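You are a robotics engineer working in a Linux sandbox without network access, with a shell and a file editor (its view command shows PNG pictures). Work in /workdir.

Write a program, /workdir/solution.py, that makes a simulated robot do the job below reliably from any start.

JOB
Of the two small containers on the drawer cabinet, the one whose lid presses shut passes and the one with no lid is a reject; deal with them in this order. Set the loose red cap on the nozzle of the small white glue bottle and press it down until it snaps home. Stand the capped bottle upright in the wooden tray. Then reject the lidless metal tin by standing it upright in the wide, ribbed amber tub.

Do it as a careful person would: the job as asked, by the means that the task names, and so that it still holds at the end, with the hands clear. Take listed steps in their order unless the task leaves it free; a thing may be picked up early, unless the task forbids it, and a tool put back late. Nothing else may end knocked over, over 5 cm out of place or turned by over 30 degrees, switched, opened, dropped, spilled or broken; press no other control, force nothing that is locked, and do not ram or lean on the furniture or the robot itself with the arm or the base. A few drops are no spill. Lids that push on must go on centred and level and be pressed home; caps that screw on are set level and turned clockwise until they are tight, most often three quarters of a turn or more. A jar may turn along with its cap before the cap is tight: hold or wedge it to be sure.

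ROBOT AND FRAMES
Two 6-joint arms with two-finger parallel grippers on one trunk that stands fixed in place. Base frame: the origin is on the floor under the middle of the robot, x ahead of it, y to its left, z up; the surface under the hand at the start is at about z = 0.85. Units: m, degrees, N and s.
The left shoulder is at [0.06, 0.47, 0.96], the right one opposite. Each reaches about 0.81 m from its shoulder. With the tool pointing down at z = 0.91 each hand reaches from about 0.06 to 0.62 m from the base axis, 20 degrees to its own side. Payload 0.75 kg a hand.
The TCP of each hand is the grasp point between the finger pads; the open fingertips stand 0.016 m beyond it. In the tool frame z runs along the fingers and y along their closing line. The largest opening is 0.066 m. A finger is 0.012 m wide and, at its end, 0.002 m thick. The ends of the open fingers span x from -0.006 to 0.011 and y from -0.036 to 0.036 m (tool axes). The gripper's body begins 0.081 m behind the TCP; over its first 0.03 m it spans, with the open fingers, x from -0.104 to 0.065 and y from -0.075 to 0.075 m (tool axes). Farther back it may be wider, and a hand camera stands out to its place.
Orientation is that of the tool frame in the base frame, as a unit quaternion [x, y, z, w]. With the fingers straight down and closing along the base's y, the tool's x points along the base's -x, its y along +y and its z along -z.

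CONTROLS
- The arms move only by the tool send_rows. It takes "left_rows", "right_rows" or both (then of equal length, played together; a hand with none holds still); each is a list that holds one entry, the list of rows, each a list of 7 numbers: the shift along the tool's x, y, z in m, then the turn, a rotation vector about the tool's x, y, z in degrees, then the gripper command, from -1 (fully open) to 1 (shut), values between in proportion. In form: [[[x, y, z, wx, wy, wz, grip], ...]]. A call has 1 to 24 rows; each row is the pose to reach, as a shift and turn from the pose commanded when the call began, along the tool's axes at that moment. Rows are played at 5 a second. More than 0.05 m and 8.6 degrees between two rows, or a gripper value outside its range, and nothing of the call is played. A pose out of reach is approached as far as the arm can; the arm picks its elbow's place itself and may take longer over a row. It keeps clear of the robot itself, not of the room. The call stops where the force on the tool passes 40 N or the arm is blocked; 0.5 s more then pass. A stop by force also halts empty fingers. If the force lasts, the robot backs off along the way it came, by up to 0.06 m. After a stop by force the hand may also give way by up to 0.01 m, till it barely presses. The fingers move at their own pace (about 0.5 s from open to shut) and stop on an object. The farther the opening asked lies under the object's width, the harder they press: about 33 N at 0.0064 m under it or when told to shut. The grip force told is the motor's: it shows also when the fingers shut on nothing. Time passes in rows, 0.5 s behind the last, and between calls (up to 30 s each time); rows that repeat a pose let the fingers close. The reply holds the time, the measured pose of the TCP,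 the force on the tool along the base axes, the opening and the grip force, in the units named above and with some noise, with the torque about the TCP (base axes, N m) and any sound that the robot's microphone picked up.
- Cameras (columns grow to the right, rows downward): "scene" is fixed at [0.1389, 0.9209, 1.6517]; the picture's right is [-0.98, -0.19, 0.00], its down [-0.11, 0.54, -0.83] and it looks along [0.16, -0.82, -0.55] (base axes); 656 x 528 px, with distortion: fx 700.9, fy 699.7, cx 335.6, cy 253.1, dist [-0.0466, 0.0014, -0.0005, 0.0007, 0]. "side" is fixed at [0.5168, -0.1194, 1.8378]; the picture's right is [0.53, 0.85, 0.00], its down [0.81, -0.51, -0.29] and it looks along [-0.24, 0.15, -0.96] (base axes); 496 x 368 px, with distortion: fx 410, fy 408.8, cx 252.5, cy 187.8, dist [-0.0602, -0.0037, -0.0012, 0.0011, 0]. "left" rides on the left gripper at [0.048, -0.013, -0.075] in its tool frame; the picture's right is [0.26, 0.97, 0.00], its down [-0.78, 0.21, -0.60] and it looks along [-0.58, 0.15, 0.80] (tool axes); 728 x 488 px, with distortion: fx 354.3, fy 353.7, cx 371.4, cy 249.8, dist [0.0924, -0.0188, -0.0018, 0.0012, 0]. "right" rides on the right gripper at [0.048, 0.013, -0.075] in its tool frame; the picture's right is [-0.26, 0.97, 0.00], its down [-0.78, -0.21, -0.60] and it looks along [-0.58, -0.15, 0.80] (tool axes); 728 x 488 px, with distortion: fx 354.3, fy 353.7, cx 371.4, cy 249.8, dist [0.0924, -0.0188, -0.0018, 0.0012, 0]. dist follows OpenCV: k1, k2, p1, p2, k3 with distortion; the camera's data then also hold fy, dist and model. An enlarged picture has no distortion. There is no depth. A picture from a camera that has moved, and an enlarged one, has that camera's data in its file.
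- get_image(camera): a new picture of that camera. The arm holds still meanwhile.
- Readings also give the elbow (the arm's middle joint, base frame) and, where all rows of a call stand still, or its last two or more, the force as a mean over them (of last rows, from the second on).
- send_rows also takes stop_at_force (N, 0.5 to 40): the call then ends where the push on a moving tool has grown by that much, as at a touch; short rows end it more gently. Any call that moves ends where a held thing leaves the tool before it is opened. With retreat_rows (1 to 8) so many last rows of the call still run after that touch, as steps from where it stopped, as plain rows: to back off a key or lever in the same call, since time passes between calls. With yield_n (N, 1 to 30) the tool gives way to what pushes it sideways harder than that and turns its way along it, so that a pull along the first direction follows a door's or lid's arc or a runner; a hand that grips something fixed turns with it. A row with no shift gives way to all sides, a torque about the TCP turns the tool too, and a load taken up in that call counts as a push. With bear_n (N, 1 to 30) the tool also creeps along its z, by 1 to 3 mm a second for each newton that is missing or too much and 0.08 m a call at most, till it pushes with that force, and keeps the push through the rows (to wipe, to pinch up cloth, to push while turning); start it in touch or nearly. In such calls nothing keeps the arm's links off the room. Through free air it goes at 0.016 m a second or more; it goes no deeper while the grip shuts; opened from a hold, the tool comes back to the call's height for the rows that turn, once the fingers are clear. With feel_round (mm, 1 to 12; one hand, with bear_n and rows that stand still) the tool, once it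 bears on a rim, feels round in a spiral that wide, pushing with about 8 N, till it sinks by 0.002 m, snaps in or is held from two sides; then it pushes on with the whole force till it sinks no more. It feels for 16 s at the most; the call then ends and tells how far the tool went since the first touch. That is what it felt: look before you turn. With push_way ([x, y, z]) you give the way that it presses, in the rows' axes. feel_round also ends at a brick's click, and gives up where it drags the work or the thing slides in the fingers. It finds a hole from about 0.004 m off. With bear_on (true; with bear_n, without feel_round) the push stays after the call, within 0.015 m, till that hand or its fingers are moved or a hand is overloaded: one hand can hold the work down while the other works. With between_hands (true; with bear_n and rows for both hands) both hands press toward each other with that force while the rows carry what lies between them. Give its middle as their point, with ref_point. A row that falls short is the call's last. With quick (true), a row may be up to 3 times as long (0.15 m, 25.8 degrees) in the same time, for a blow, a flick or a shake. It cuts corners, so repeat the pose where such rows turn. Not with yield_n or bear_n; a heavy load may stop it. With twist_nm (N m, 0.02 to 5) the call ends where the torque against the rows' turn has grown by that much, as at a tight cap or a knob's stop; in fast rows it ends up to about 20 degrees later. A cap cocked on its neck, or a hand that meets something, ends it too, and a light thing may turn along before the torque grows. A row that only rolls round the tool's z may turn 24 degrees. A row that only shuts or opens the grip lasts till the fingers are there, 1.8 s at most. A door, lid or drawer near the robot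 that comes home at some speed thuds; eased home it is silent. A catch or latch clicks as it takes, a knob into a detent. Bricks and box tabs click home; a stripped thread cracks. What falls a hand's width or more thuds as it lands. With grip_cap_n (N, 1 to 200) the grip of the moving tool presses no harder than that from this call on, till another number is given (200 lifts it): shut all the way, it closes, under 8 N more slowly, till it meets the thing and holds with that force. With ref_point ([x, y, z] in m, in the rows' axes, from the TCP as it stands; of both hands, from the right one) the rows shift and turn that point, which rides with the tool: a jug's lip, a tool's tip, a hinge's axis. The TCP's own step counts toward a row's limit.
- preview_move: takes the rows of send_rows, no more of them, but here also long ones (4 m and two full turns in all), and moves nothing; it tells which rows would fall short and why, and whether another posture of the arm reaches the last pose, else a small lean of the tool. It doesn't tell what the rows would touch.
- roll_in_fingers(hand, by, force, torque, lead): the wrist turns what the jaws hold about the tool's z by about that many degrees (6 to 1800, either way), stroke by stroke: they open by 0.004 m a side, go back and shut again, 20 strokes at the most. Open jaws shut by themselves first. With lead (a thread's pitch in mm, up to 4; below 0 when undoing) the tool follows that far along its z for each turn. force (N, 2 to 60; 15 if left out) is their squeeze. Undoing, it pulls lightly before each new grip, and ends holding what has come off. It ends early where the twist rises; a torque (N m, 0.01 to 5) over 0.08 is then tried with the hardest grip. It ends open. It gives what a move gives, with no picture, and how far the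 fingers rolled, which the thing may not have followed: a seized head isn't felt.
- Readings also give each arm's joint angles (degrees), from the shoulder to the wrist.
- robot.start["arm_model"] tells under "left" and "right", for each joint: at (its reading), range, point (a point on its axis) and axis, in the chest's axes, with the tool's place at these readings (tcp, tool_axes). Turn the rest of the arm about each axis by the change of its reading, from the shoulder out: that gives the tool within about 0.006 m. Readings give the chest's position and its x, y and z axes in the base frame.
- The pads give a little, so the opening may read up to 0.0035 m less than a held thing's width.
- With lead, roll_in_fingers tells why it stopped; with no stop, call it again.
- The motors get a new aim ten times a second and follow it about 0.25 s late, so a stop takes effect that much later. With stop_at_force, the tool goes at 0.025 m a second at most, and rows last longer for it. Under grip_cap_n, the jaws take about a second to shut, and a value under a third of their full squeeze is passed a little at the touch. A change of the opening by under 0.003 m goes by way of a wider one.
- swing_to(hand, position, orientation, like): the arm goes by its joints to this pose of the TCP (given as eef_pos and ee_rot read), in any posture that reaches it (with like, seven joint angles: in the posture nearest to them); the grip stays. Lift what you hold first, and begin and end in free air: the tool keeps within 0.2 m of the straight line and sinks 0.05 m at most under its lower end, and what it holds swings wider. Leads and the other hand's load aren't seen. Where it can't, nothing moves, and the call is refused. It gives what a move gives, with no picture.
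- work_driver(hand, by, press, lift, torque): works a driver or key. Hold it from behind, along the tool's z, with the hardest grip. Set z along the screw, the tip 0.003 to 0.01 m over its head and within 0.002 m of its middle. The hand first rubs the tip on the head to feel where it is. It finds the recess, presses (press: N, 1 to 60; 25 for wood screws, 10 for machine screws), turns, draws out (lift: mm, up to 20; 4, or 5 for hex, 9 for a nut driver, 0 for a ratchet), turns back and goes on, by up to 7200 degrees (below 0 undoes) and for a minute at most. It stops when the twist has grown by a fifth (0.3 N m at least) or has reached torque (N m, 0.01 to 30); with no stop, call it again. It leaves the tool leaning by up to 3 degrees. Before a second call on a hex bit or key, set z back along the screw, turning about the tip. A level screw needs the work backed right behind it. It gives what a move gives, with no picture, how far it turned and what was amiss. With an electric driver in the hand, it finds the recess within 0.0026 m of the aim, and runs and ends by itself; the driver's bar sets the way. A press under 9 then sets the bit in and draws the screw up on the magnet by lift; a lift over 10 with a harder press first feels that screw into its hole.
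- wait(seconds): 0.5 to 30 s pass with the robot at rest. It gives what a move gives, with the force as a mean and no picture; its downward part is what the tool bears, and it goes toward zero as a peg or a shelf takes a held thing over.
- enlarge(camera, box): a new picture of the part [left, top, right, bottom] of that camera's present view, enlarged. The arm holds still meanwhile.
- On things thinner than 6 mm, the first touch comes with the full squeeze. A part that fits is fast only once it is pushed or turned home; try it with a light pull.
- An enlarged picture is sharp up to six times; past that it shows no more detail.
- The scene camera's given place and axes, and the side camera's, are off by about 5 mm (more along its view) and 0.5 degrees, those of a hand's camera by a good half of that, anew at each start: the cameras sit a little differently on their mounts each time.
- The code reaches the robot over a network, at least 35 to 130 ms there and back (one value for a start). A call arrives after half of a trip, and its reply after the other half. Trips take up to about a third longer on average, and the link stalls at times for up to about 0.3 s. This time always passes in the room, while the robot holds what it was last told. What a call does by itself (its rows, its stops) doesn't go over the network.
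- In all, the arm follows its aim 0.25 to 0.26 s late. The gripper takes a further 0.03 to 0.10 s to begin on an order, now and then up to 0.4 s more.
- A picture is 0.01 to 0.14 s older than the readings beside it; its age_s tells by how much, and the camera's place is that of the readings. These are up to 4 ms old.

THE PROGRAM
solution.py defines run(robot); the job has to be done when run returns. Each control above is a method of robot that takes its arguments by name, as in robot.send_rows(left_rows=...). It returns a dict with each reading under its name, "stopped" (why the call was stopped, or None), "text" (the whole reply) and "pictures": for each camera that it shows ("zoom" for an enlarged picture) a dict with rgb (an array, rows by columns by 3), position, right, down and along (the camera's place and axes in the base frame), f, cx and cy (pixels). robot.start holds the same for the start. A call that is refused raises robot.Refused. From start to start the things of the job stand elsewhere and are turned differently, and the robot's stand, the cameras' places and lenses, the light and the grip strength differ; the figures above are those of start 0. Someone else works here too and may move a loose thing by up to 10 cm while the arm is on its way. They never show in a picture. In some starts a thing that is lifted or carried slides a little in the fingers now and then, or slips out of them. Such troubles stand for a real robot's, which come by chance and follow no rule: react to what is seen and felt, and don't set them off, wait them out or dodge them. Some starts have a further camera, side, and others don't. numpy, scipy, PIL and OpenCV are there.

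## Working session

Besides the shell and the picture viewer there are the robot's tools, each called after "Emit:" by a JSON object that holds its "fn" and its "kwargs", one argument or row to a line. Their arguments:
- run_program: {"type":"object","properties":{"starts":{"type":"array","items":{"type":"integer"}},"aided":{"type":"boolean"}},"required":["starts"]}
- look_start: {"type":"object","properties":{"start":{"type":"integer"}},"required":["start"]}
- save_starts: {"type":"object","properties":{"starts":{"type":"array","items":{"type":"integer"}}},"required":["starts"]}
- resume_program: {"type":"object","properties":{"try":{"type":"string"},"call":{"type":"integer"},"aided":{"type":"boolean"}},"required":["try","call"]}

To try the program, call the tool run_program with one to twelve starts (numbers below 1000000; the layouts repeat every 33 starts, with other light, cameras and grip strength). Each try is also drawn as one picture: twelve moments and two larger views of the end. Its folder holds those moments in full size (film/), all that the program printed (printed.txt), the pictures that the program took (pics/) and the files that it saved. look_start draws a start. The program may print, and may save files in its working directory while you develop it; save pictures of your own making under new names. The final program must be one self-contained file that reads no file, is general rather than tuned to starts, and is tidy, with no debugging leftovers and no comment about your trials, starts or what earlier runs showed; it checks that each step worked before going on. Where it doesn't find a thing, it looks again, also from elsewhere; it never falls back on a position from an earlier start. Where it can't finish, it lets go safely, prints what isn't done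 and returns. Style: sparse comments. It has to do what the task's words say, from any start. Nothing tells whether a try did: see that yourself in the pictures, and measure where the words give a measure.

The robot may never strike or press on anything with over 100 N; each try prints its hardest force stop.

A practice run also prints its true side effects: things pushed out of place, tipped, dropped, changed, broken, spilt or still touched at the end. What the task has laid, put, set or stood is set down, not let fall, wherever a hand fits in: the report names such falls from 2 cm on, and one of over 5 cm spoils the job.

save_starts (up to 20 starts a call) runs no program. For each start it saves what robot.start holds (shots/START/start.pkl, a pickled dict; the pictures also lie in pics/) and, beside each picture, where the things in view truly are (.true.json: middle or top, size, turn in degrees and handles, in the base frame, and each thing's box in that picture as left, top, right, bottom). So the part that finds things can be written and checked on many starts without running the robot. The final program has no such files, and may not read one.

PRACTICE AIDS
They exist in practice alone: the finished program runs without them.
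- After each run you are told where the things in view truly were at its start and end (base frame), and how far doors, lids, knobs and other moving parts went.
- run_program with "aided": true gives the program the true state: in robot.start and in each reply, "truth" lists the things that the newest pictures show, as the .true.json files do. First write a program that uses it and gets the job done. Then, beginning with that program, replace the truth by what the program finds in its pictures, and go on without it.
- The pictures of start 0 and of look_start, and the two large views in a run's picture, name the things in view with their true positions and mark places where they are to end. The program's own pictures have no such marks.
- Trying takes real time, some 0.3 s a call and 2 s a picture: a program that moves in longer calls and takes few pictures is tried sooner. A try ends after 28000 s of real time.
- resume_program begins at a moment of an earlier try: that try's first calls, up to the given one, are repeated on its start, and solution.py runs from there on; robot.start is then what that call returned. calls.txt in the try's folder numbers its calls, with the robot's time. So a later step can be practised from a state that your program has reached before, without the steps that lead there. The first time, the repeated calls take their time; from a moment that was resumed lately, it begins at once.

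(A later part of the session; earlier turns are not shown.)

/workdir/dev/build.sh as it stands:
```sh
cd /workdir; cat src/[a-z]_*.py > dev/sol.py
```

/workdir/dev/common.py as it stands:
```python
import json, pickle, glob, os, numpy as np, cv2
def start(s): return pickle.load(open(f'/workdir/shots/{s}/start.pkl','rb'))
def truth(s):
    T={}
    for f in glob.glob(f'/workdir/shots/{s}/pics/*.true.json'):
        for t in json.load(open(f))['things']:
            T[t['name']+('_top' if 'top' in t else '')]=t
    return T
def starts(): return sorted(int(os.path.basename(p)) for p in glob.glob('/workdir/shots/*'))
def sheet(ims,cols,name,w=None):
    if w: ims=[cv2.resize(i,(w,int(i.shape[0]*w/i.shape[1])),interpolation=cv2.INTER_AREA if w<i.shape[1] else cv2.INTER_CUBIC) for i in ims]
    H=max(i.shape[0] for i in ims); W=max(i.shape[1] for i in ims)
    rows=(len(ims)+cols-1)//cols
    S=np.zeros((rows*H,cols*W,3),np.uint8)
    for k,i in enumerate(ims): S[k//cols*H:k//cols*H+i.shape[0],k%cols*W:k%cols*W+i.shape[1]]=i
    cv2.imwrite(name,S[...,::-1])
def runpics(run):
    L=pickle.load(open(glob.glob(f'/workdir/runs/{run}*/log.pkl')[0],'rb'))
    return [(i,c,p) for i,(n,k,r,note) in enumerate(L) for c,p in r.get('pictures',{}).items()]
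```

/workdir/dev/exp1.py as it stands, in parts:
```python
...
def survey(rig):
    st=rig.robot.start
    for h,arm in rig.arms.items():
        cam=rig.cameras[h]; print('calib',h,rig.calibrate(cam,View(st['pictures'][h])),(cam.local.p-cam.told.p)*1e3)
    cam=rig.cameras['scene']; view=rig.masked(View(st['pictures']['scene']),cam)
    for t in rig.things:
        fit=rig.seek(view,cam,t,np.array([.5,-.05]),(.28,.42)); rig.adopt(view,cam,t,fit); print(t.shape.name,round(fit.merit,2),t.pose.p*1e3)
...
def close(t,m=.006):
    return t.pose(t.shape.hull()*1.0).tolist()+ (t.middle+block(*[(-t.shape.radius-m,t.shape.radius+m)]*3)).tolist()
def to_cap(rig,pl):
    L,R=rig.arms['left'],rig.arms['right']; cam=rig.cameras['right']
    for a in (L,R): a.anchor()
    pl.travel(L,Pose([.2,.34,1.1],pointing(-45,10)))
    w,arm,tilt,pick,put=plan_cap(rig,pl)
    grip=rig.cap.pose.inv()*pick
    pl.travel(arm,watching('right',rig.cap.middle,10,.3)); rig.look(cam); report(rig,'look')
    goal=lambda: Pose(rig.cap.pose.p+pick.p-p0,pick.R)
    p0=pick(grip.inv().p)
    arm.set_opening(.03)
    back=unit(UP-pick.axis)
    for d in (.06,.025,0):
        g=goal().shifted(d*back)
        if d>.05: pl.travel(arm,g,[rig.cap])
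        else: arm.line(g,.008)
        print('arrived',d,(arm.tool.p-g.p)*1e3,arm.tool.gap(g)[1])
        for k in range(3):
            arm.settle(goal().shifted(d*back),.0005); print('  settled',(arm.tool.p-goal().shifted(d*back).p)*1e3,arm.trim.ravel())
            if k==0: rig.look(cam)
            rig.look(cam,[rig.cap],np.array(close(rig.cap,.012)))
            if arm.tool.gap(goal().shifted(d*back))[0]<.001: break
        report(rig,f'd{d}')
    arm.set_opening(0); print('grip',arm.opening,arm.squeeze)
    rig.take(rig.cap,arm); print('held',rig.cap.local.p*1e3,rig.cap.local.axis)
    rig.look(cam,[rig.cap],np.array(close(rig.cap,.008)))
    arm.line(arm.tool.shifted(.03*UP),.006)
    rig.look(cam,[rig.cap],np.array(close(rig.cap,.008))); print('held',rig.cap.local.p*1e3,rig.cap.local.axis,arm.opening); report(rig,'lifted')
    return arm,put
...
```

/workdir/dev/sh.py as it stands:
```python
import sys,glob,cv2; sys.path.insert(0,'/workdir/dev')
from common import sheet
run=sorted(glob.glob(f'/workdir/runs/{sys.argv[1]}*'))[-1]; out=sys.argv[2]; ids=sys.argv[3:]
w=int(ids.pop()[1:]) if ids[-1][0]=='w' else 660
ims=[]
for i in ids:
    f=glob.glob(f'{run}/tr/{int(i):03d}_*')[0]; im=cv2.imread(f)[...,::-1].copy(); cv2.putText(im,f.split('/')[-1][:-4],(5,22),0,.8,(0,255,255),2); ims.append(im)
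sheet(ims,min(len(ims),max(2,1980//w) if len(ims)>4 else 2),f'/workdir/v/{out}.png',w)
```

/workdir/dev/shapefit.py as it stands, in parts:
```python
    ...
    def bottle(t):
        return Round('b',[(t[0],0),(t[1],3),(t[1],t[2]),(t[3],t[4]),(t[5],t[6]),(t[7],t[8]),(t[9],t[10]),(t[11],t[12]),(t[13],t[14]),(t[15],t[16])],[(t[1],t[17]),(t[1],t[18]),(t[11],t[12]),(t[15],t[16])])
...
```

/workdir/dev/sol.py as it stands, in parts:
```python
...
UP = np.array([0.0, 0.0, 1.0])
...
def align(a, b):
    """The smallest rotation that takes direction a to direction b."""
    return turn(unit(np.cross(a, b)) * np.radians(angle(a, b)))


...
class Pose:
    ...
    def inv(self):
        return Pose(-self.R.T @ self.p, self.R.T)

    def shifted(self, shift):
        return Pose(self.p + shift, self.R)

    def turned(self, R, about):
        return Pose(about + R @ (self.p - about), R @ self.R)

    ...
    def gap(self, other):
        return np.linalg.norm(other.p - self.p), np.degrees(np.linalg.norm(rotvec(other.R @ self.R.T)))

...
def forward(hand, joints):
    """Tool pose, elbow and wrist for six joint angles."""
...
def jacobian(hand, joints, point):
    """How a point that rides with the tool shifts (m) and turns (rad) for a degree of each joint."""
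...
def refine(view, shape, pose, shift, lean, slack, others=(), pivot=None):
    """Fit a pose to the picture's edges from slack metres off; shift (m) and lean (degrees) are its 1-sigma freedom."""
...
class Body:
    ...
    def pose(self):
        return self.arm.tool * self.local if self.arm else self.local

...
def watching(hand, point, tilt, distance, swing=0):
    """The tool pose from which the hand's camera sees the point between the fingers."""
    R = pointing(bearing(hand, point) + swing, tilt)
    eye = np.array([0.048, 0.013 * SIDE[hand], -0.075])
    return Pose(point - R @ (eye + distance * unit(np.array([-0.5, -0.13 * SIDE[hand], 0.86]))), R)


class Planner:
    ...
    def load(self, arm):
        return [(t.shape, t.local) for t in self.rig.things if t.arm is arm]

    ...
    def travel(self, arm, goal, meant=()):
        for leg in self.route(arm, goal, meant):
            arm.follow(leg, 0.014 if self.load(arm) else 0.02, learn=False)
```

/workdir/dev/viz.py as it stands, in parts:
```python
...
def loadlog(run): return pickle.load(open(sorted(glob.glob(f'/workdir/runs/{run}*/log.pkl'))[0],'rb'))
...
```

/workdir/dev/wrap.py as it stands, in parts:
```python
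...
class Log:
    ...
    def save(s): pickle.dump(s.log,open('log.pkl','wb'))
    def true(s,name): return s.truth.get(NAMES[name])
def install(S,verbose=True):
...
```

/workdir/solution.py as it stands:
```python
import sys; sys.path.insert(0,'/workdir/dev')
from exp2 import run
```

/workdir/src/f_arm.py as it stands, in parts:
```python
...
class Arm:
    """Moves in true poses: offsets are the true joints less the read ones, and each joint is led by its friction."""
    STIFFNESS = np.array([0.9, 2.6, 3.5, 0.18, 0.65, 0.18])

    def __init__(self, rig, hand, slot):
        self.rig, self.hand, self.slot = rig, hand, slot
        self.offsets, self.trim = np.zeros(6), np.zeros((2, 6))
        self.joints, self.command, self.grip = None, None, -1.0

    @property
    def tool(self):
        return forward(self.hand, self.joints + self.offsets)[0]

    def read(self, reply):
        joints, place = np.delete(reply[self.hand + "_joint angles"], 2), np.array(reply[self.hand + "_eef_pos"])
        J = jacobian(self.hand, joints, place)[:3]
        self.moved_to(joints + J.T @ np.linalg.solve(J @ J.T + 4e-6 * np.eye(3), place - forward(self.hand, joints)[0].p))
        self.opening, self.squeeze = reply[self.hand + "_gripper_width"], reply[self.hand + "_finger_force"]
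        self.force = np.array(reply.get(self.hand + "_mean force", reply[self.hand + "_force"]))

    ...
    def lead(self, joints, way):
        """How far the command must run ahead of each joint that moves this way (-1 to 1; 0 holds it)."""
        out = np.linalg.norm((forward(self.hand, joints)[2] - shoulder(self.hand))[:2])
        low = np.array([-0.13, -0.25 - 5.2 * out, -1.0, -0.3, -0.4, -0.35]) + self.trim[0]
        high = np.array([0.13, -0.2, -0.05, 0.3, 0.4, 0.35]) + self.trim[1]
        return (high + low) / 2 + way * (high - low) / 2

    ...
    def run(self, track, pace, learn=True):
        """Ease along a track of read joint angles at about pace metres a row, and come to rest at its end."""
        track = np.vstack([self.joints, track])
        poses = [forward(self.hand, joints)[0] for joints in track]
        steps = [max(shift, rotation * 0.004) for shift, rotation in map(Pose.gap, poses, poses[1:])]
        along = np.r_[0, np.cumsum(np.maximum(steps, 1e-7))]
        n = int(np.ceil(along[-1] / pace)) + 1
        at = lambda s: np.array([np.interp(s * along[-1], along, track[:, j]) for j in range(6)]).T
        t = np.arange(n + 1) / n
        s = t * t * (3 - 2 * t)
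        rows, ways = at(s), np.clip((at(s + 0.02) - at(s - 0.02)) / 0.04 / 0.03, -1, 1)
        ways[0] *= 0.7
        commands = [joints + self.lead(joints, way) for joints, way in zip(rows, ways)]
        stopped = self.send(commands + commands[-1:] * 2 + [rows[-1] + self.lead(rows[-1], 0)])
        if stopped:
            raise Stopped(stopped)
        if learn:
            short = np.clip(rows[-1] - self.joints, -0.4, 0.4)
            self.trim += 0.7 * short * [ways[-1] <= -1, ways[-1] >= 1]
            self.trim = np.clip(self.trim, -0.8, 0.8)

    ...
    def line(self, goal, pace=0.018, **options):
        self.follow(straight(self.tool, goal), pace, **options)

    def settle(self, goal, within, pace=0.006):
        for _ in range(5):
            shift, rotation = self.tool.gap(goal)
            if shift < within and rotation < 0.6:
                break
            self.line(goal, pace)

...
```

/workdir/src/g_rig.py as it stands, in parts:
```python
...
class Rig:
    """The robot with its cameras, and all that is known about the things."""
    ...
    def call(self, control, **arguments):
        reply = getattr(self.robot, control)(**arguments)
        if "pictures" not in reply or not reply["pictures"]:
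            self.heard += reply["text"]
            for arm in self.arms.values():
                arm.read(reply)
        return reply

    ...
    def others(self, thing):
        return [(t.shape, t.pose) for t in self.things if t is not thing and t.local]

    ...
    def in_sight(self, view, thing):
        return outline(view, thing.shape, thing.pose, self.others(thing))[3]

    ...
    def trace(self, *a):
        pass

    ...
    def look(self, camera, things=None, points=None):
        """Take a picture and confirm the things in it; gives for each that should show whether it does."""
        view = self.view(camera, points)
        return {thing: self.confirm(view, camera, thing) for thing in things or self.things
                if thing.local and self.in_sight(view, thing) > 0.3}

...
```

Emit:
{"fn": "run_program", "kwargs": {
  "starts": [15],
  "aided": true
}}

```text
start 15: the program ran to its end; ended at 403 s after 273 calls; force stops 0; side effects: none; picture: runs/008_start15/film.png
truly, at the start (base frame, m): labelled thin-glue bottle middle [0.37, -0.089, 0.902], turned 34.0 degrees; wooden tray top [0.417, -0.24, 0.858], turned 88.0 degrees; swab tin middle [0.305, 0.155, 0.9], turned -109.0 degrees; wax tub top [0.547, 0.061, 0.862], turned -65.0 degrees; nozzle cap middle [0.297, 0.0, 0.862], turned 90.0 degrees; wooden tray middle [0.417, -0.24, 0.875], turned 90.0 degrees; amber glue tub middle [0.547, 0.061, 0.907], turned -65.0 degrees; lid middle [0.48, 0.42, 1.033], turned -100.0 degrees; top abrasives cabinet drawer middle [0.471, -0.08, 0.719], slid to 0.0 (shut 0.0, open 0.385); wood-glue bottle middle [0.48, 0.42, 0.944], turned -100.0 degrees
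truly, at the end (base frame, m): labelled thin-glue bottle middle [0.37, -0.089, 0.902], turned 34.0 degrees; wooden tray top [0.417, -0.24, 0.858], turned 88.0 degrees; swab tin middle [0.305, 0.155, 0.9], turned -109.0 degrees; wax tub top [0.547, 0.061, 0.862], turned -65.0 degrees; nozzle cap middle [0.297, 0.0, 0.862], turned 90.0 degrees; wooden tray middle [0.417, -0.24, 0.875], turned 90.0 degrees; amber glue tub middle [0.547, 0.061, 0.907], turned -65.0 degrees; lid middle [0.48, 0.42, 1.033], turned -100.0 degrees; top abrasives cabinet drawer middle [0.471, -0.08, 0.719], slid to 0.0 (shut 0.0, open 0.385); wood-glue bottle middle [0.48, 0.42, 0.944], turned -100.0 degrees; teaspoon middle [0.617, -0.33, 0.857], turned 90.0 degrees; second abrasives cabinet drawer middle [0.471, -0.08, 0.573], slid to 0.0 (shut 0.0, open 0.385)
truly, parts that move: top abrasives cabinet drawer slides from 0 (shut) to 385 (open) mm: 0 at the start, 0 to 0 on the way, 0 at the end; second abrasives cabinet drawer slides from 0 (shut) to 385 (open) mm: 0 at the start, 0 to 0 on the way, 0 at the end
calib left True [0.18 1.35 3.53]
calib right True [-0.54 -2.16 -0.98]
tub 0.55 [542.71  76.1  850.  ]
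tray 0.57 [ 409.3  -234.04  850.  ]
tin 0.8 [299.95 163.73 850.  ]
bottle 0.82 [361.58 -84.21 850.  ]
cap 0.88 [290.49   7.86 850.  ]
```

```bash
cd /workdir/dev; cat > t_mv.py <<'E'
from viz import *; import sys
D=pickle.load(open(sorted(glob.glob('../runs/*/D.pkl'))[-1],'rb'))
for tilt in (15,40):
    d=[x for x in D if x['tilt']==tilt]; G=lambda k: np.array([x[k] for x in d])
    step=G('tgt')-G('before'); way=np.sign(step); mode=G('mode')
    print('tilt',tilt,G('tgt').mean(0))
    for j in range(6):
        print(' joint',j)
        for w in (-1,1):
            k=way[:,j]==w; o=np.argsort(np.abs(step[k,j]))
            print('   step',np.abs(step[k,j])[o][::2]); print('   err ',((G('w')-G('tgt'))[k,j]*w)[o][::2], 'modes',[round(float(((G('w')-G('tgt'))[k&(mode==m),j]*w).mean()),2) for m in range(3)],'relax %.2f wait %.2f'%(((G('b')-G('a'))[k&(mode>0),j]*w).mean(),((G('w')-G('b'))[k,j]*w).mean()))
    tip=np.array([Pose(*x['fit'][:2])([0,0,.1]) for x in d]); print('apparent tip sd',tip.std(0)*1e3,'support',np.mean([x['fit'][2] for x in d]))
    A=np.c_[way,np.ones(len(d))]; c=np.linalg.lstsq(A,tip*1e3,rcond=None)[0]; print(c[:6].T,(A@c-tip*1e3).std(0))
    print('pic-w',(G('pic')-G('w')).std(0))
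E
python t_mv.py
```

```text
tilt 15 [50.63 17.22 77.55  3.21 69.98  1.69]
 joint 0
   step [0.04 0.1  0.17 0.28 0.3  0.34 0.4  0.51]
   err  [ 0.1   0.2   0.09  0.2   0.07  0.12  0.02 -0.07] modes [0.05, 0.12, 0.05] relax 0.02 wait 0.00
   step [0.   0.06 0.15 0.25 0.27 0.33 0.41 0.44 0.51 0.62]
   err  [ 0.04 -0.03  0.11  0.04 -0.13  0.07 -0.01 -0.03  0.05 -0.1 ] modes [0.01, -0.01, -0.05] relax -0.01 wait 0.00
 joint 1
   step [0.04 0.11 0.15 0.23 0.36 0.44 0.49 0.61 0.76 0.92]
   err  [0.32 0.15 0.17 0.28 0.31 0.16 0.31 0.25 0.3  0.08] modes [0.16, 0.26, 0.17] relax 0.02 wait 0.02
   step [0.06 0.15 0.25 0.33 0.54 0.6  0.75 0.8 ]
   err  [ 0.12  0.15 -0.06 -0.02  0.17 -0.1   0.04  0.09] modes [0.02, 0.02, 0.06] relax 0.00 wait -0.03
 joint 2
   step [0.15 0.56 0.75 0.85 0.9  0.99]
   err  [ 0.31  0.04  0.34  0.3  -0.03  0.25] modes [0.2, 0.08, 0.3] relax -0.01 wait -0.04
   step [0.03 0.16 0.3  0.4  0.55 0.68 0.79 0.87 1.06 1.11 1.35 1.65]
   err  [-0.11  0.12 -0.06  0.03 -0.18  0.01 -0.09  0.04 -0.22  0.03 -0.11  0.01] modes [-0.07, -0.04, -0.01] relax 0.01 wait -0.04
 joint 3
   step [0.13 0.18 0.26 0.29 0.34 0.49 0.57 0.77 1.01 1.4 ]
   err  [ 0.28  0.29  0.18 -0.02  0.24 -0.12  0.23  0.02  0.19 -0.15] modes [0.19, 0.18, 0.1] relax -0.05 wait -0.01
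   step [0.08 0.17 0.23 0.38 0.57 0.72 0.97 1.28 1.5 ]
   err  [ 0.15  0.1   0.02 -0.05  0.2  -0.17  0.03 -0.05 -0.14] modes [0.1, 0.1, -0.01] relax -0.08 wait -0.00
 joint 4
   step [0.14 0.2  0.3  0.4  0.46 0.5  0.54 0.66 0.98 1.32]
   err  [ 0.05 -0.01  0.17  0.17  0.24 -0.01 -0.18 -0.25 -0.12  0.08] modes [0.03, 0.08, 0.06] relax -0.17 wait -0.04
   step [0.02 0.06 0.11 0.17 0.23 0.26 0.58 1.19 1.5 ]
   err  [0.13 0.13 0.08 0.36 0.35 0.14 0.14 0.26 0.17] modes [0.11, 0.16, 0.18] relax -0.15 wait -0.03
 joint 5
   step [0.03 0.18 0.43 0.68 0.75 1.24 1.48 1.87]
   err  [0.06 0.06 0.31 0.35 0.18 0.07 0.19 0.36] modes [0.02, 0.28, 0.19] relax -0.02 wait -0.01
   step [0.07 0.16 0.19 0.3  0.55 0.61 0.83 1.18 1.33 1.46]
   err  [-0.16 -0.05  0.1  -0.11 -0.    0.16 -0.08  0.1  -0.14  0.25] modes [-0.04, -0.04, 0.08] relax -0.09 wait -0.01
apparent tip sd [0.28 0.16 0.35] support 0.8443127375269522
[[-0.03 -0.06 -0.16 -0.08 -0.11 -0.03]
 [-0.02 -0.03 -0.07  0.01  0.   -0.03]
 [ 0.17  0.03  0.07  0.04  0.08  0.07]] [0.2  0.13 0.29]
pic-w [0.02 0.03 0.04 0.03 0.04 0.05]
tilt 40 [ 49.98   3.59 105.37   3.39  30.32   0.17]
 joint 0
   step [0.   0.12 0.14 0.19 0.22 0.28 0.32 0.49]
   err  [ 0.03 -0.01  0.02  0.12  0.18 -0.02  0.07  0.18] modes [0.09, 0.06, 0.09] relax -0.00 wait -0.01
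   step [0.03 0.06 0.07 0.18 0.25 0.3  0.34 0.41 0.59 0.64]
   err  [ 0.    0.05  0.06  0.   -0.12 -0.06  0.02 -0.06 -0.07  0.  ] modes [-0.02, 0.01, -0.02] relax -0.02 wait -0.01
 joint 1
   step [0.03 0.08 0.09 0.23 0.38 0.45 0.5  0.54 0.61]
   err  [0.15 0.22 0.24 0.05 0.1  0.24 0.17 0.03 0.18] modes [0.08, 0.16, 0.12] relax 0.01 wait 0.02
   step [0.04 0.11 0.14 0.17 0.29 0.38 0.39 0.52 0.58]
   err  [-0.03  0.09 -0.04  0.01 -0.14 -0.15 -0.06 -0.12  0.02] modes [-0.01, -0.14, -0.04] relax -0.00 wait -0.02
 joint 2
   step [0.09 0.17 0.24 0.28 0.37 0.56 0.87]
   err  [0.4  0.12 0.21 0.18 0.28 0.07 0.19] modes [0.22, 0.4, 0.19] relax 0.03 wait -0.04
   step [0.01 0.05 0.08 0.15 0.28 0.57 0.64 0.82 0.84 1.02 1.33 1.7 ]
   err  [-0.    0.06  0.02 -0.08  0.02 -0.03  0.    0.03  0.32 -0.12  0.02 -0.32] modes [-0.08, 0.04, -0.03] relax -0.01 wait -0.03
 joint 3
   step [0.03 0.17 0.25 0.33 0.52 0.55 0.69 1.01 1.43 1.64]
   err  [-0.02  0.23 -0.16  0.44 -0.4  -0.01 -0.03 -0.32  0.09  0.46] modes [0.04, 0.1, -0.08] relax -0.20 wait -0.01
   step [0.19 0.29 0.43 0.56 0.73 0.81 0.94 1.11 1.36]
   err  [-0.35  0.42  0.51 -0.25  0.58  0.09  0.61 -0.35 -0.38] modes [0.05, 0.04, 0.11] relax -0.06 wait -0.03
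 joint 4
   step [0.05 0.17 0.27 0.3  0.49 0.63 0.69 0.79 0.81 1.  ]
   err  [-0.03 -0.11 -0.04  0.47 -0.32 -0.07 -0.16 -0.2   0.09  0.02] modes [-0.13, 0.13, -0.05] relax -0.12 wait 0.01
   step [0.03 0.12 0.18 0.24 0.44 0.48 0.67 0.88]
   err  [-0.01  0.03  0.29 -0.    0.27  0.09  0.38  0.3 ] modes [0.26, 0.21, 0.14] relax -0.13 wait -0.05
 joint 5
   step [0.1  0.19 0.32 0.39 0.6  0.64 0.73 0.78 0.83 0.95]
   err  [ 0.38 -0.25  0.5  -0.16 -0.15  0.67  0.66  0.24  0.3   0.55] modes [0.3, 0.09, 0.22] relax 0.00 wait -0.01
   step [0.09 0.18 0.26 0.61 0.87 1.07 1.3  1.66]
   err  [ 0.47 -0.64 -0.12 -0.02  0.43 -0.57 -0.05  0.25] modes [0.23, -0.05, -0.26] relax -0.11 wait 0.01
apparent tip sd [0.3  0.31 0.33] support 0.9933494059126607
[[-0.02  0.03 -0.05 -0.02 -0.    0.09]
 [-0.05 -0.01  0.04 -0.07  0.02  0.06]
 [ 0.08 -0.07 -0.04  0.04 -0.   -0.01]] [0.28 0.29 0.31]
pic-w [0.02 0.03 0.03 0.04 0.04 0.05]
```

```bash
cd /workdir/dev; cat >> t_mv.py <<'E'
print()
for tilt in (15,40):
    d=[x for x in D if x['tilt']==tilt]; G=lambda k: np.array([x[k] for x in d])
    way=np.sign(G('tgt')-G('before')); e=G('pic')-G('tgt')
    for j in range(6):
        for w in (-1,1): k=way[:,j]==w; e[k,j]-=e[k,j].mean()
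    q=G('tgt').mean(0); J=jacobian('right',q,forward('right',q)[0].p); c=e@J.T*np.r_[[1e3]*3,[57.3]*3]
    print(e.std(0)); print(np.corrcoef(e.T)); print(c.std(0)); print(np.corrcoef(c.T)); print('lag1',[np.corrcoef(c[1:,i],c[:-1,i])[0,1].round(2) for i in range(6)])
    print(c[:14])
E
python t_mv.py | sed -n '/^$/,$p'
```

```text
[0.07 0.11 0.15 0.14 0.14 0.17]
[[ 1.    0.06  0.14 -0.67 -0.22  0.63]
 [ 0.06  1.   -0.83  0.08  0.48 -0.15]
 [ 0.14 -0.83  1.   -0.21 -0.69  0.24]
 [-0.67  0.08 -0.21  1.    0.27 -0.46]
 [-0.22  0.48 -0.69  0.27  1.   -0.16]
 [ 0.63 -0.15  0.24 -0.46 -0.16  1.  ]]
[0.47 0.5  0.54 0.11 0.13 0.13]
[[ 1.    0.04  0.15  0.11 -0.31  0.25]
 [ 0.04  1.   -0.22  0.18  0.    0.11]
 [ 0.15 -0.22  1.    0.51 -0.13 -0.07]
 [ 0.11  0.18  0.51  1.    0.07 -0.13]
 [-0.31  0.   -0.13  0.07  1.   -0.14]
 [ 0.25  0.11 -0.07 -0.13 -0.14  1.  ]]
lag1 [np.float64(0.1), np.float64(-0.03), np.float64(-0.04), np.float64(0.02), np.float64(-0.09), np.float64(0.15)]
[[-0.18 -0.2   0.28  0.06  0.08 -0.01]
 [-0.19 -0.19  0.69  0.08 -0.    0.11]
 [-0.02  0.23  0.59  0.28  0.12  0.02]
 [ 0.19  0.39 -0.67 -0.04  0.08 -0.09]
 [-0.25 -0.19  0.42 -0.06 -0.15 -0.07]
 [ 0.71  0.36 -0.11  0.14  0.02 -0.04]
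 [ 0.59 -0.53  0.83  0.08 -0.15 -0.16]
 [ 0.07 -0.89  0.76  0.09 -0.06 -0.11]
 [-0.47  0.3  -0.26 -0.03  0.14 -0.07]
 [-0.01  0.87 -0.58 -0.06 -0.   -0.06]
 [-0.12 -0.16  0.67 -0.06 -0.08 -0.06]
 [-0.58  0.5  -0.14  0.16  0.17  0.06]
 [-0.19 -0.33 -0.63 -0.19 -0.02  0.06]
 [ 0.16  0.08 -0.32 -0.03 -0.08  0.1 ]]
[0.07 0.09 0.13 0.31 0.17 0.32]
[[ 1.   -0.11  0.14 -0.52 -0.1   0.59]
 [-0.11  1.   -0.51 -0.    0.46  0.03]
 [ 0.14 -0.51  1.   -0.17 -0.71  0.08]
 [-0.52 -0.   -0.17  1.    0.06 -0.91]
 [-0.1   0.46 -0.71  0.06  1.   -0.  ]
 [ 0.59  0.03  0.08 -0.91 -0.    1.  ]]
[0.49 0.49 0.8  0.15 0.14 0.13]
[[ 1.   -0.28  0.11 -0.09 -0.32 -0.38]
 [-0.28  1.    0.41  0.56  0.15  0.34]
 [ 0.11  0.41  1.    0.69 -0.36  0.1 ]
 [-0.09  0.56  0.69  1.   -0.13  0.14]
 [-0.32  0.15 -0.36 -0.13  1.   -0.02]
 [-0.38  0.34  0.1   0.14 -0.02  1.  ]]
lag1 [np.float64(0.14), np.float64(0.13), np.float64(-0.08), np.float64(-0.21), np.float64(0.19), np.float64(-0.03)]
[[-0.64  0.18  0.32 -0.01  0.16  0.18]
 [ 0.52  0.05  0.09  0.06 -0.   -0.1 ]
 [ 0.51 -0.42 -0.81 -0.07  0.09  0.13]
 [ 0.15  0.21 -1.12 -0.21 -0.02 -0.07]
 [ 0.15 -0.16  0.07 -0.03 -0.15  0.06]
 [-0.03  0.41 -0.65 -0.11 -0.11 -0.06]
 [ 0.26  0.17  0.19 -0.1  -0.    0.03]
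 [ 0.81  0.35  1.65  0.12 -0.14  0.01]
 [-0.22 -0.55 -0.96 -0.24  0.11 -0.14]
 [ 0.27 -0.25  0.41 -0.12 -0.21 -0.02]
 [-0.16  0.35  0.2   0.22 -0.25  0.09]
 [-0.14  0.54 -0.46  0.04 -0.07  0.11]
 [ 0.16  0.8  -0.45 -0.01  0.2   0.07]
 [-0.66  0.16  0.49  0.   -0.11  0.22]]
```

```bash
cd /workdir
python - <<'E'
s=open('src/f_arm.py').read()
s=s.replace('''        low = np.array([-0.13, -0.25 - 5.2 * out, -1.0, -0.3, -0.4, -0.35]) + self.trim[0]
        high = np.array([0.13, -0.2, -0.05, 0.3, 0.4, 0.35]) + self.trim[1]''','''        low = np.array([-0.08, -0.08 - 5.2 * out, -0.8, -0.2, -0.33, -0.22]) + self.trim[0]
        high = np.array([0.1, -0.18, -0.03, 0.2, 0.3, 0.25]) + self.trim[1]''')
s=s.replace("/ 0.04 / 0.03, -1, 1)","/ 0.04 / self.PLAY, -1, 1)")
s=s.replace("    STIFFNESS = np.array([0.9, 2.6, 3.5, 0.18, 0.65, 0.18])\n","    STIFFNESS = np.array([0.9, 2.6, 3.5, 0.18, 0.65, 0.18])\n    PLAY = np.array([0.05, 0.06, 0.09, 0.2, 0.12, 0.25])\n")
s=s.replace("self.trim += 0.7 * short","self.trim += 0.3 * short")
s=s.replace('''        for _ in range(5):
            shift, rotation = self.tool.gap(goal)
            if shift < within and rotation < 0.6:
                break''','''        for _ in range(6):
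            if np.linalg.norm((goal.p - self.tool.p) * [1, 1, 0.6]) < within and self.tool.gap(goal)[1] < 0.7:
                break''')
open('src/f_arm.py','w').write(s)
s=open('src/g_rig.py').read()
s=s.replace("self.in_sight(view, thing) > 0.3}","self.in_sight(view, thing) > (0.12 if thing.arm else 0.3)}")
open('src/g_rig.py','w').write(s)
s=open('dev/exp1.py').read()
s=s.replace(".0005); print('  settled',(arm.tool.p-goal().shifted(d*back).p)*1e3,arm.trim.ravel())",".0008 if d==0 else .003)").replace("<.001: break","<(.0015 if d==0 else .005): break")
open('dev/exp1.py','w').write(s)
E
sh dev/build.sh; cat > dev/exp3.py <<'E'
from exp1 import *
def run(robot):
    robot=wrap.Log(robot); wrap.install(S)
    try:
        rig=Rig(robot); pl=Planner(rig); survey(rig)
        arm,put=to_cap(rig,pl); cam=rig.cameras['right']; L=rig.arms['left']
        def over(h):
            b=rig.bottle.pose; t=Pose(put.p,put.R); c=t*rig.cap.local
            t=t.turned(align(c.axis,UP),c.p); return t.shifted(b([0,0,.102+h])-c.p)
        pl.travel(arm,over(.03)); rig.look(cam)
        pl.travel(L,watching('left',rig.bottle.pose([0,0,.08]),30,.3)); rig.look(rig.cameras['left'])
        both=lambda: np.array(close(rig.cap)+close(rig.bottle))
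        def look():
            for c in ('right','left'):
                rig.look(rig.cameras[c],[rig.bottle,rig.cap],both()); print('rel',c,rig.bottle.pose.inv()(rig.cap.pose.p)*1e3,np.degrees(rig.cap.pose.axis))
        for h in (.012,.005,.003):
            arm.settle(over(h),.0007); print('  settled',h,(arm.tool.p-over(h).p)*1e3); look()
        for h in np.arange(-.002,-.04,-.004):
            g=over(h); arm.line(g,.002,learn=False); r=rig.call('wait',seconds=.5)
            print('down',round(h*1e3),'short',(arm.tool.p-g.p)*1e3,'F',arm.force,robot.true('cap')['centre'],robot.true('cap')['tilt'],robot.true('bottle')['centre'],robot.true('bottle')['tilt'])
            for c in ('right','left'):
                view=rig.view(rig.cameras[c],both())
                for t in (rig.bottle,rig.cap): rig.trace(view,rig.cameras[c],t,refine(view,t.shape,t.pose,.004,3,.002,rig.others(t)))
        arm.line(arm.tool.shifted(.02*UP),.003,learn=False); look(); print(robot.true('cap'),robot.true('bottle'))
    finally: robot.save()
E
sed -i 's/exp2/exp3/' solution.py
```

```text
(no output)
```

Emit:
{"fn": "run_program", "kwargs": {
  "starts": [15],
  "aided": true
}}

```text
start 15: the program ran to its end; ended at 130 s after 87 calls; force stops 0; side effects: spare thin glue/cap is still touched; picture: runs/009_start15/film.png
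truly, at the start (base frame, m): labelled thin-glue bottle middle [0.37, -0.089, 0.902], turned 34.0 degrees; wooden tray top [0.417, -0.24, 0.858], turned 88.0 degrees; swab tin middle [0.305, 0.155, 0.9], turned -109.0 degrees; wax tub top [0.547, 0.061, 0.862], turned -65.0 degrees; nozzle cap middle [0.297, 0.0, 0.862], turned 90.0 degrees; wooden tray middle [0.417, -0.24, 0.875], turned 90.0 degrees; amber glue tub middle [0.547, 0.061, 0.907], turned -65.0 degrees; lid middle [0.48, 0.42, 1.033], turned -100.0 degrees; top abrasives cabinet drawer middle [0.471, -0.08, 0.719], slid to 0.0 (shut 0.0, open 0.385); wood-glue bottle middle [0.48, 0.42, 0.944], turned -100.0 degrees
truly, at the end (base frame, m): labelled thin-glue bottle middle [0.372, -0.087, 0.921], turned 34.0 degrees; wooden tray top [0.417, -0.24, 0.858], turned 88.0 degrees; swab tin middle [0.305, 0.155, 0.9], turned -109.0 degrees; wax tub top [0.547, 0.061, 0.862], turned -65.0 degrees; nozzle cap middle [0.371, -0.087, 0.964], turned 77.0 degrees; wooden tray middle [0.417, -0.24, 0.875], turned 90.0 degrees; amber glue tub middle [0.547, 0.061, 0.907], turned -65.0 degrees; top abrasives cabinet drawer middle [0.471, -0.08, 0.719], slid to 0.0 (shut 0.0, open 0.385); teaspoon middle [0.617, -0.33, 0.857], turned 90.0 degrees; second abrasives cabinet drawer middle [0.471, -0.08, 0.573], slid to 0.0 (shut 0.0, open 0.385); lid middle [0.48, 0.42, 1.033], turned -100.0 degrees; wood-glue bottle middle [0.48, 0.42, 0.944], turned -100.0 degrees
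truly, parts that move: top abrasives cabinet drawer slides from 0 (shut) to 385 (open) mm: 0 at the start, 0 to 0 on the way, 0 at the end; second abrasives cabinet drawer slides from 0 (shut) to 385 (open) mm: 0 at the start, 0 to 0 on the way, 0 at the end
 0.9  -0.  ] z1.2
   [71] right f582 cap s0.95 c0.00 v0.38 miss [ 0.13  0.02 -0.11] [-0.    0.24  0.  ] z0.2
   [72] left f1420 bottle s0.90 c0.00 v0.79 miss [-0.04 -0.55 -0.11] [ 0.03  0.14 -0.  ] z0.8
   [72] left f1420 cap s0.47 c0.00 v0.26 miss [ 0.32  0.03 -0.55] [-0.51  0.19 -0.  ] z0.3
   [73] SOUND heard: snap
down -30 short [0.99 1.13 6.23] F [-0.91 -0.55  1.8 ] [0.37, -0.089, 0.945] 3 [0.37, -0.089, 0.902] 0
   [75] right f580 bottle s0.61 c0.00 v0.91 miss [-0.98 -0.56  1.42] [ 1.61 -1.17  0.  ] z2.7
   [75] right f580 cap s0.95 c0.00 v0.39 miss [ 0.16  0.09 -0.18] [-0.18  0.19  0.  ] z0.2
   [76] left f1432 bottle s0.88 c0.00 v0.78 miss [ 0.55  0.03 -0.17] [-0.02  0.07 -0.  ] z0.8
   [76] left f1432 cap s0.16 c0.00 v0.19 miss [ 0.98 -0.66  2.08] [ 0.81 -0.56  0.  ] z1.4
down -34 short [1.89 2.23 9.76] F [8.26 9.85 9.95] [0.371, -0.088, 0.945] 3 [0.371, -0.088, 0.902] 0
   [79] right f563 bottle s0.61 c0.00 v0.88 miss [0.16 0.48 1.28] [ 1.43 -1.1   0.  ] z2.1
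   [79] right f563 cap s0.98 c0.00 v0.39 miss [-0.71 -0.61  0.91] [ 0.34 -1.1  -0.02] z0.7
   [80] left f1432 bottle s0.88 c0.00 v0.78 miss [ 1.55  1.27 -0.21] [ 0.15 -0.33  0.  ] z3.6
   [80] left f1432 cap s1.00 c0.00 v0.17 miss [ 2.83 -8.13 -1.64] [-2.24 -1.44 -0.07] z2.0
down -38 short [ 2.11  2.55 13.85] F [-3.04 -3.43  5.09] [0.371, -0.088, 0.945] 2 [0.372, -0.087, 0.902] 1
   [83] right f556 bottle s0.63 c0.00 v0.89 miss [0.73 1.29 1.25] [ 2.04 -1.44  0.  ] z3.0
   [83] right f556 cap s1.00 c0.00 v0.38 miss [-0.73 -0.61  0.99] [-0.56 -0.36 -0.02] z0.5
   [84] left f1432 bottle s0.89 c0.00 v0.78 miss [2.2  1.5  0.14] [ 0.55 -0.64  0.  ] z5.0
   [84] left f1432 cap s0.30 c0.00 v0.25 miss [-1.08 -1.26  0.06] [-0.51  0.4  -0.  ] z0.9
   [86] right f513 bottle s0.33 c1.00 v0.71 miss [1.13 0.55 0.5 ] [ 3.71 -2.58  0.  ] z2.7
   [86] right f513 cap s1.00 c1.00 v0.39 miss [-0.62 -0.52  0.86] [-0.5  -0.29 -0.02] z0.5
rel right [ 3.71  4.11 97.4 ] [-1.12 -1.41 57.27]
   [87] left f1218 bottle s0.92 c0.99 v0.78 miss [ 2.71  2.08 18.69] [ 1.04 -1.41  0.  ] z23.7
   [87] left f1218 cap s0.33 c0.17 v0.54 miss [-16.02  17.32  -0.06] [-3.03  3.86  0.04] z4.8
rel left [ 3.71  4.11 97.4 ] [-1.12 -1.41 57.27]
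{'name': 'nozzle cap', 'centre': [0.371, -0.087, 0.964], 'size': [0.012, 0.012, 0.024], 'yaw': 77.0, 'tilt': 2, 'foot_top_z': [0.952, 0.976]} {'name': 'labelled thin-glue bottle', 'centre': [0.372, -0.087, 0.921], 'size': [0.033, 0.033, 0.104], 'yaw': 34.0, 'tilt': 2, 'foot_top_z': [0.868, 0.973]}
```

```bash
cd /workdir; sed -n '/^grip/,$p' runs/009_start15/printed.txt | head -70
```

```text
grip 0.0102 33.1
held [ 6.32  0.15 24.84] [-0.26 -0.   -0.97]
   [21] right f1002 cap s0.99 c1.00 v0.40 miss [-0.07 -1.7  -0.53] [-1.9   1.41  0.  ] z1.3
   [23] right f992 cap s1.00 c1.00 v0.39 miss [-0.1  -0.21  0.23] [-0.27  0.25 -0.  ] z0.2
held [ 8.02 -0.4  25.08] [-0.29 -0.01 -0.96] 0.0102
lifted tub[0.78 6.84 0.25] tray[-2.27  2.14 -0.  ] tin[-1.87  1.9   0.14] bottle[-3.9  -2.46 -1.  ] cap[-1.23  1.05 -0.55] {'left': array([0., 0., 0., 0., 0., 0.]), 'right': array([ 0.93,  0.18, -0.14, -3.19,  1.76, -0.04])}
   [26] right f354 bottle s0.93 c1.00 v0.59 miss [ 1.06 -0.47  3.21] [-0.3   0.18 -0.  ] z1.1
   [26] right f354 cap s0.92 c1.00 v0.37 miss [ 1.06  1.11 -1.68] [-1.46  0.    0.01] z0.7
   [28] left f354 tray s0.58 c0.52 v0.90 miss [  0.71 -12.02  12.31] [-1.62  0.37  0.36] z0.5
   [28] left f354 bottle s0.91 c1.00 v1.00 miss [-3.82 10.64  7.01] [-0.65  0.17  0.  ] z1.7
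  settled 0.012 [ 0.1  -0.2  -0.46]
   [32] right f536 bottle s0.84 c1.00 v0.66 miss [-0.29 -0.03  1.15] [-0.08  0.17 -0.  ] z0.6
   [32] right f536 cap s0.97 c1.00 v0.38 miss [ 0.45  0.28 -0.56] [-0.2   0.64  0.  ] z0.5
rel right [  0.7    0.59 113.05] [ 0.21 -0.09 57.3 ]
   [33] left f1068 bottle s0.88 c1.00 v1.00 miss [ 0.67 -0.57 -0.93] [-0.7  -0.27  0.  ] z1.1
   [33] left f1068 cap s0.43 c0.44 v0.53 miss [  4.7  -10.39 -13.52] [ 1.94 -2.13 -0.01] z7.1
rel left [  0.72   0.58 113.05] [ 0.22 -0.09 57.3 ]
  settled 0.005 [-0.52 -0.26  0.34]
   [36] right f547 bottle s0.74 c1.00 v0.67 miss [-0.31  0.12  0.62] [ 0.06 -0.04  0.  ] z0.5
   [36] right f547 cap s0.94 c1.00 v0.38 miss [ 0.27  0.3  -0.46] [-0.51 -0.1  -0.  ] z0.3
rel right [  0.13   0.57 107.4 ] [-0.01  0.06 57.3 ]
   [37] left f1130 bottle s0.85 c1.00 v1.00 miss [ 0.16 -0.12 -0.15] [-0.04  0.07 -0.  ] z0.2
   [37] left f1130 cap s0.31 c0.28 v0.57 miss [  0.85  -7.03 -15.27] [-2.74  2.47 -0.  ] z10.5
rel left [  0.13   0.57 107.4 ] [-0.02  0.05 57.3 ]
  settled 0.003 [ 0.07 -0.26  0.55]
   [43] right f546 bottle s0.74 c1.00 v0.63 miss [-0.03 -0.06  0.47] [-0.03  0.06 -0.  ] z0.3
   [43] right f546 cap s0.95 c1.00 v0.38 miss [ 0.32  0.19 -0.4 ] [-0.16  0.33  0.  ] z0.3
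rel right [  0.83   0.43 105.87] [-0.   -0.05 57.3 ]
   [44] left f1138 bottle s0.87 c1.00 v1.00 miss [0.12 0.25 0.01] [-0.18 -0.1   0.  ] z0.6
   [44] left f1138 cap s0.30 c0.28 v0.54 miss [  2.24  -8.23 -15.  ] [-4.92  4.47  0.  ] z10.2
rel left [  0.83   0.43 105.87] [-0.   -0.05 57.3 ]
down -2 short [0.77 0.48 1.46] F [-0.06  0.96 -1.87] [0.369, -0.09, 0.968] 3 [0.37, -0.089, 0.902] 0
   [47] right f546 bottle s0.74 c0.00 v0.63 miss [-0.38 -0.24  0.44] [ 0.47 -0.46  0.  ] z0.5
   [47] right f546 cap s0.95 c0.00 v0.38 miss [ 0.31  0.22 -0.41] [-0.23  0.25  0.  ] z0.2
   [48] left f1177 bottle s0.90 c0.00 v0.91 miss [0.03 0.27 0.15] [-0.07 -0.03  0.  ] z0.4
   [48] left f1177 cap s0.92 c0.00 v0.22 miss [ 2.58 -7.83 -1.07] [-1.27 -2.53 -0.  ] z2.1
down -6 short [0.78 0.15 0.13] F [ 2.28  3.3  -0.14] [0.369, -0.09, 0.963] 3 [0.37, -0.089, 0.902] 0
   [51] right f552 bottle s0.77 c0.00 v0.64 miss [-0.06  0.16  0.19] [-0.33  0.42 -0.  ] z0.4
   [51] right f552 cap s0.95 c0.00 v0.38 miss [ 0.3   0.2  -0.38] [-0.16  0.32  0.  ] z0.3
   [52] left f1218 bottle s0.88 c0.00 v0.88 miss [-0.01  0.22  0.06] [ 0.01  0.04 -0.  ] z0.3
   [52] left f1218 cap s1.00 c0.00 v0.20 miss [ 3.3  -9.29 -1.99] [-1.04 -2.28 -0.02] z2.1
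down -10 short [ 0.32  0.08 -0.54] F [-0.6  -1.95 -3.21] [0.369, -0.09, 0.958] 3 [0.37, -0.089, 0.902] 0
   [55] right f567 bottle s0.78 c0.00 v0.69 miss [-0.03  0.26 -0.19] [-1.07  1.53 -0.  ] z1.5
   [55] right f567 cap s0.95 c0.00 v0.38 miss [ 0.19  0.14 -0.26] [-0.21  0.13  0.  ] z0.2
   [56] left f1273 bottle s0.89 c0.00 v0.85 miss [ 0.1   0.1  -0.02] [-0.01  0.05 -0.  ] z0.3
   [56] left f1273 cap s1.00 c0.00 v0.20 miss [ 2.98 -8.46 -1.56] [-1.2  -2.57 -0.01] z2.0
down -14 short [ 0.47 -0.1  -0.21] F [ 0.2   0.66 -2.64] [0.369, -0.09, 0.955] 2 [0.37, -0.089, 0.902] 0
   [59] right f578 bottle s0.77 c0.00 v0.68 miss [ 0.02  0.25 -0.28] [-0.97  1.36 -0.  ] z1.4
   [59] right f578 cap s0.96 c0.00 v0.39 miss [ 0.16  0.08 -0.17] [-0.15  0.13  0.  ] z0.2
   [60] left f1312 bottle s0.90 c0.00 v0.83 miss [ 0.12  0.04 -0.08] [ 0.06  0.08 -0.  ] z0.3
   [60] left f1312 cap s0.26 c0.00 v0.29 miss [-1.23 -0.28 -0.7 ] [ 0.15 -0.15 -0.  ] z1.0
down -18 short [ 0.95 -0.08  1.19] F [ 1.04  1.74 -1.65] [0.369, -0.09, 0.952] 3 [0.37, -0.089, 0.902] 0
   [63] right f577 bottle s0.74 c0.00 v0.67 miss [-0.1   0.1   0.22] [-0.7   1.22 -0.  ] z1.2
   [63] right f577 cap s0.95 c0.00 v0.39 miss [ 0.18  0.08 -0.18] [-0.11  0.18  0.  ] z0.2
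   [64] left f1343 bottle s0.88 c0.00 v0.82 miss [ 0.11  0.1  -0.03] [-0.    0.05 -0.  ] z0.3
   [64] left f1343 cap s1.00 c0.00 v0.18 miss [ 2.92 -8.38 -1.77] [-0.97 -2.04 -0.01] z2.0
down -22 short [ 0.28 -0.97 -0.17] F [-2.7  -2.58 -3.72] [0.369, -0.091, 0.947] 3 [0.369, -0.09, 0.902] 1
   [67] right f601 bottle s0.87 c0.00 v0.67 miss [-0.94 -1.    0.3 ] [-0.85  1.42 -0.  ] z1.8
   [67] right f601 cap s0.95 c0.00 v0.38 miss [ 0.2   0.09 -0.21] [-0.04  0.25  0.  ] z0.2
   [68] left f1409 bottle s0.89 c0.00 v0.78 miss [-0.52 -1.31 -0.01] [ 0.73 -0.24 -0.  ] z2.7
   [68] left f1409 cap s1.00 c0.00 v0.17 miss [ 2.52 -7.57 -1.2 ] [-1.37 -2.25 -0.01] z2.0
down -26 short [1.1  0.58 3.34] F [2.72 3.41 1.98] [0.37, -0.09, 0.946] 3 [0.37, -0.089, 0.902] 0
   [71] right f582 bottle s0.80 c0.00 v0.66 miss [-0.61 -0.5   0.07] [-0.15  0.9  -0.  ] z1.2
   [71] right f582 cap s0.95 c0.00 v0.38 miss [ 0.13  0.02 -0.11] [-0.    0.24  0.  ] z0.2
   [72] left f1420 bottle s0.90 c0.00 v0.79 miss [-0.04 -0.55 -0.11] [ 0.03  0.14 -0.  ] z0.8
   [72] left f1420 cap s0.47 c0.00 v0.26 miss [ 0.32  0.03 -0.55] [-0.51  0.19 -0.  ] z0.3
   [73] SOUND heard: snap
down -30 short [0.99 1.13 6.23] F [-0.91 -0.55  1.8 ] [0.37, -0.089, 0.945] 3 [0.37, -0.089, 0.902] 0
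   [75] right f580 bottle s0.61 c0.00 v0.91 miss [-0.98 -0.56  1.42] [ 1.61 -1.17  0.  ] z2.7
   [75] right f580 cap s0.95 c0.00 v0.39 miss [ 0.16  0.09 -0.18] [-0.18  0.19  0.  ] z0.2
```

```bash
cd /workdir; python - <<'E'
import sys; sys.path.insert(0,'dev')
from viz import *
L=loadlog('009')
ims=[L[i][2]['pictures']['zoom']['rgb'] for i in (19,23,44,84)]
ims[0]=L[19][2]['pictures']['zoom']['rgb']
sheet(ims,2,'v/b.png',960)
print(L[73][2]['text'][-400:],[k for k in L[73][2]])
E
python dev/sh.py 009 a 19 23 44 84 w960
```

```text
: [-1.4, 0.4, 2.5]
right_wrist_torque: [0.09, -0.2, 0.05]
right_gripper_width: 0.0102
right_finger_force: 33.4
right_joint angles: [50.2, 15.7, 0.0, 90.8, 2.8, 53.5, -0.8]
right_elbow: [0.1487, -0.3608, 1.2319]
right joints allow a turn about the tool's z of: [170.0, -170.0]
chest position: [-0.0001, 0.0003, 0.9599]
chest axes: [[1.0, 0.0, 0.0001], [0.0, 1.0, 0.0], [-0.0001, 0.0, 1.0]]
heard: snap ['stopped', 'text', 'clock', 'left_eef_pos', 'left_ee_rot', 'left_force', 'left_wrist_torque', 'left_gripper_width', 'left_finger_force', 'left_joint angles', 'left_elbow', 'right_eef_pos', 'right_ee_rot', 'right_force', 'right_wrist_torque', 'right_gripper_width', 'right_finger_force', 'right_joint angles', 'right_elbow', "right joints allow a turn about the tool's z of", 'chest position', 'chest axes', 'heard', 'truth', 'pictures']
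```

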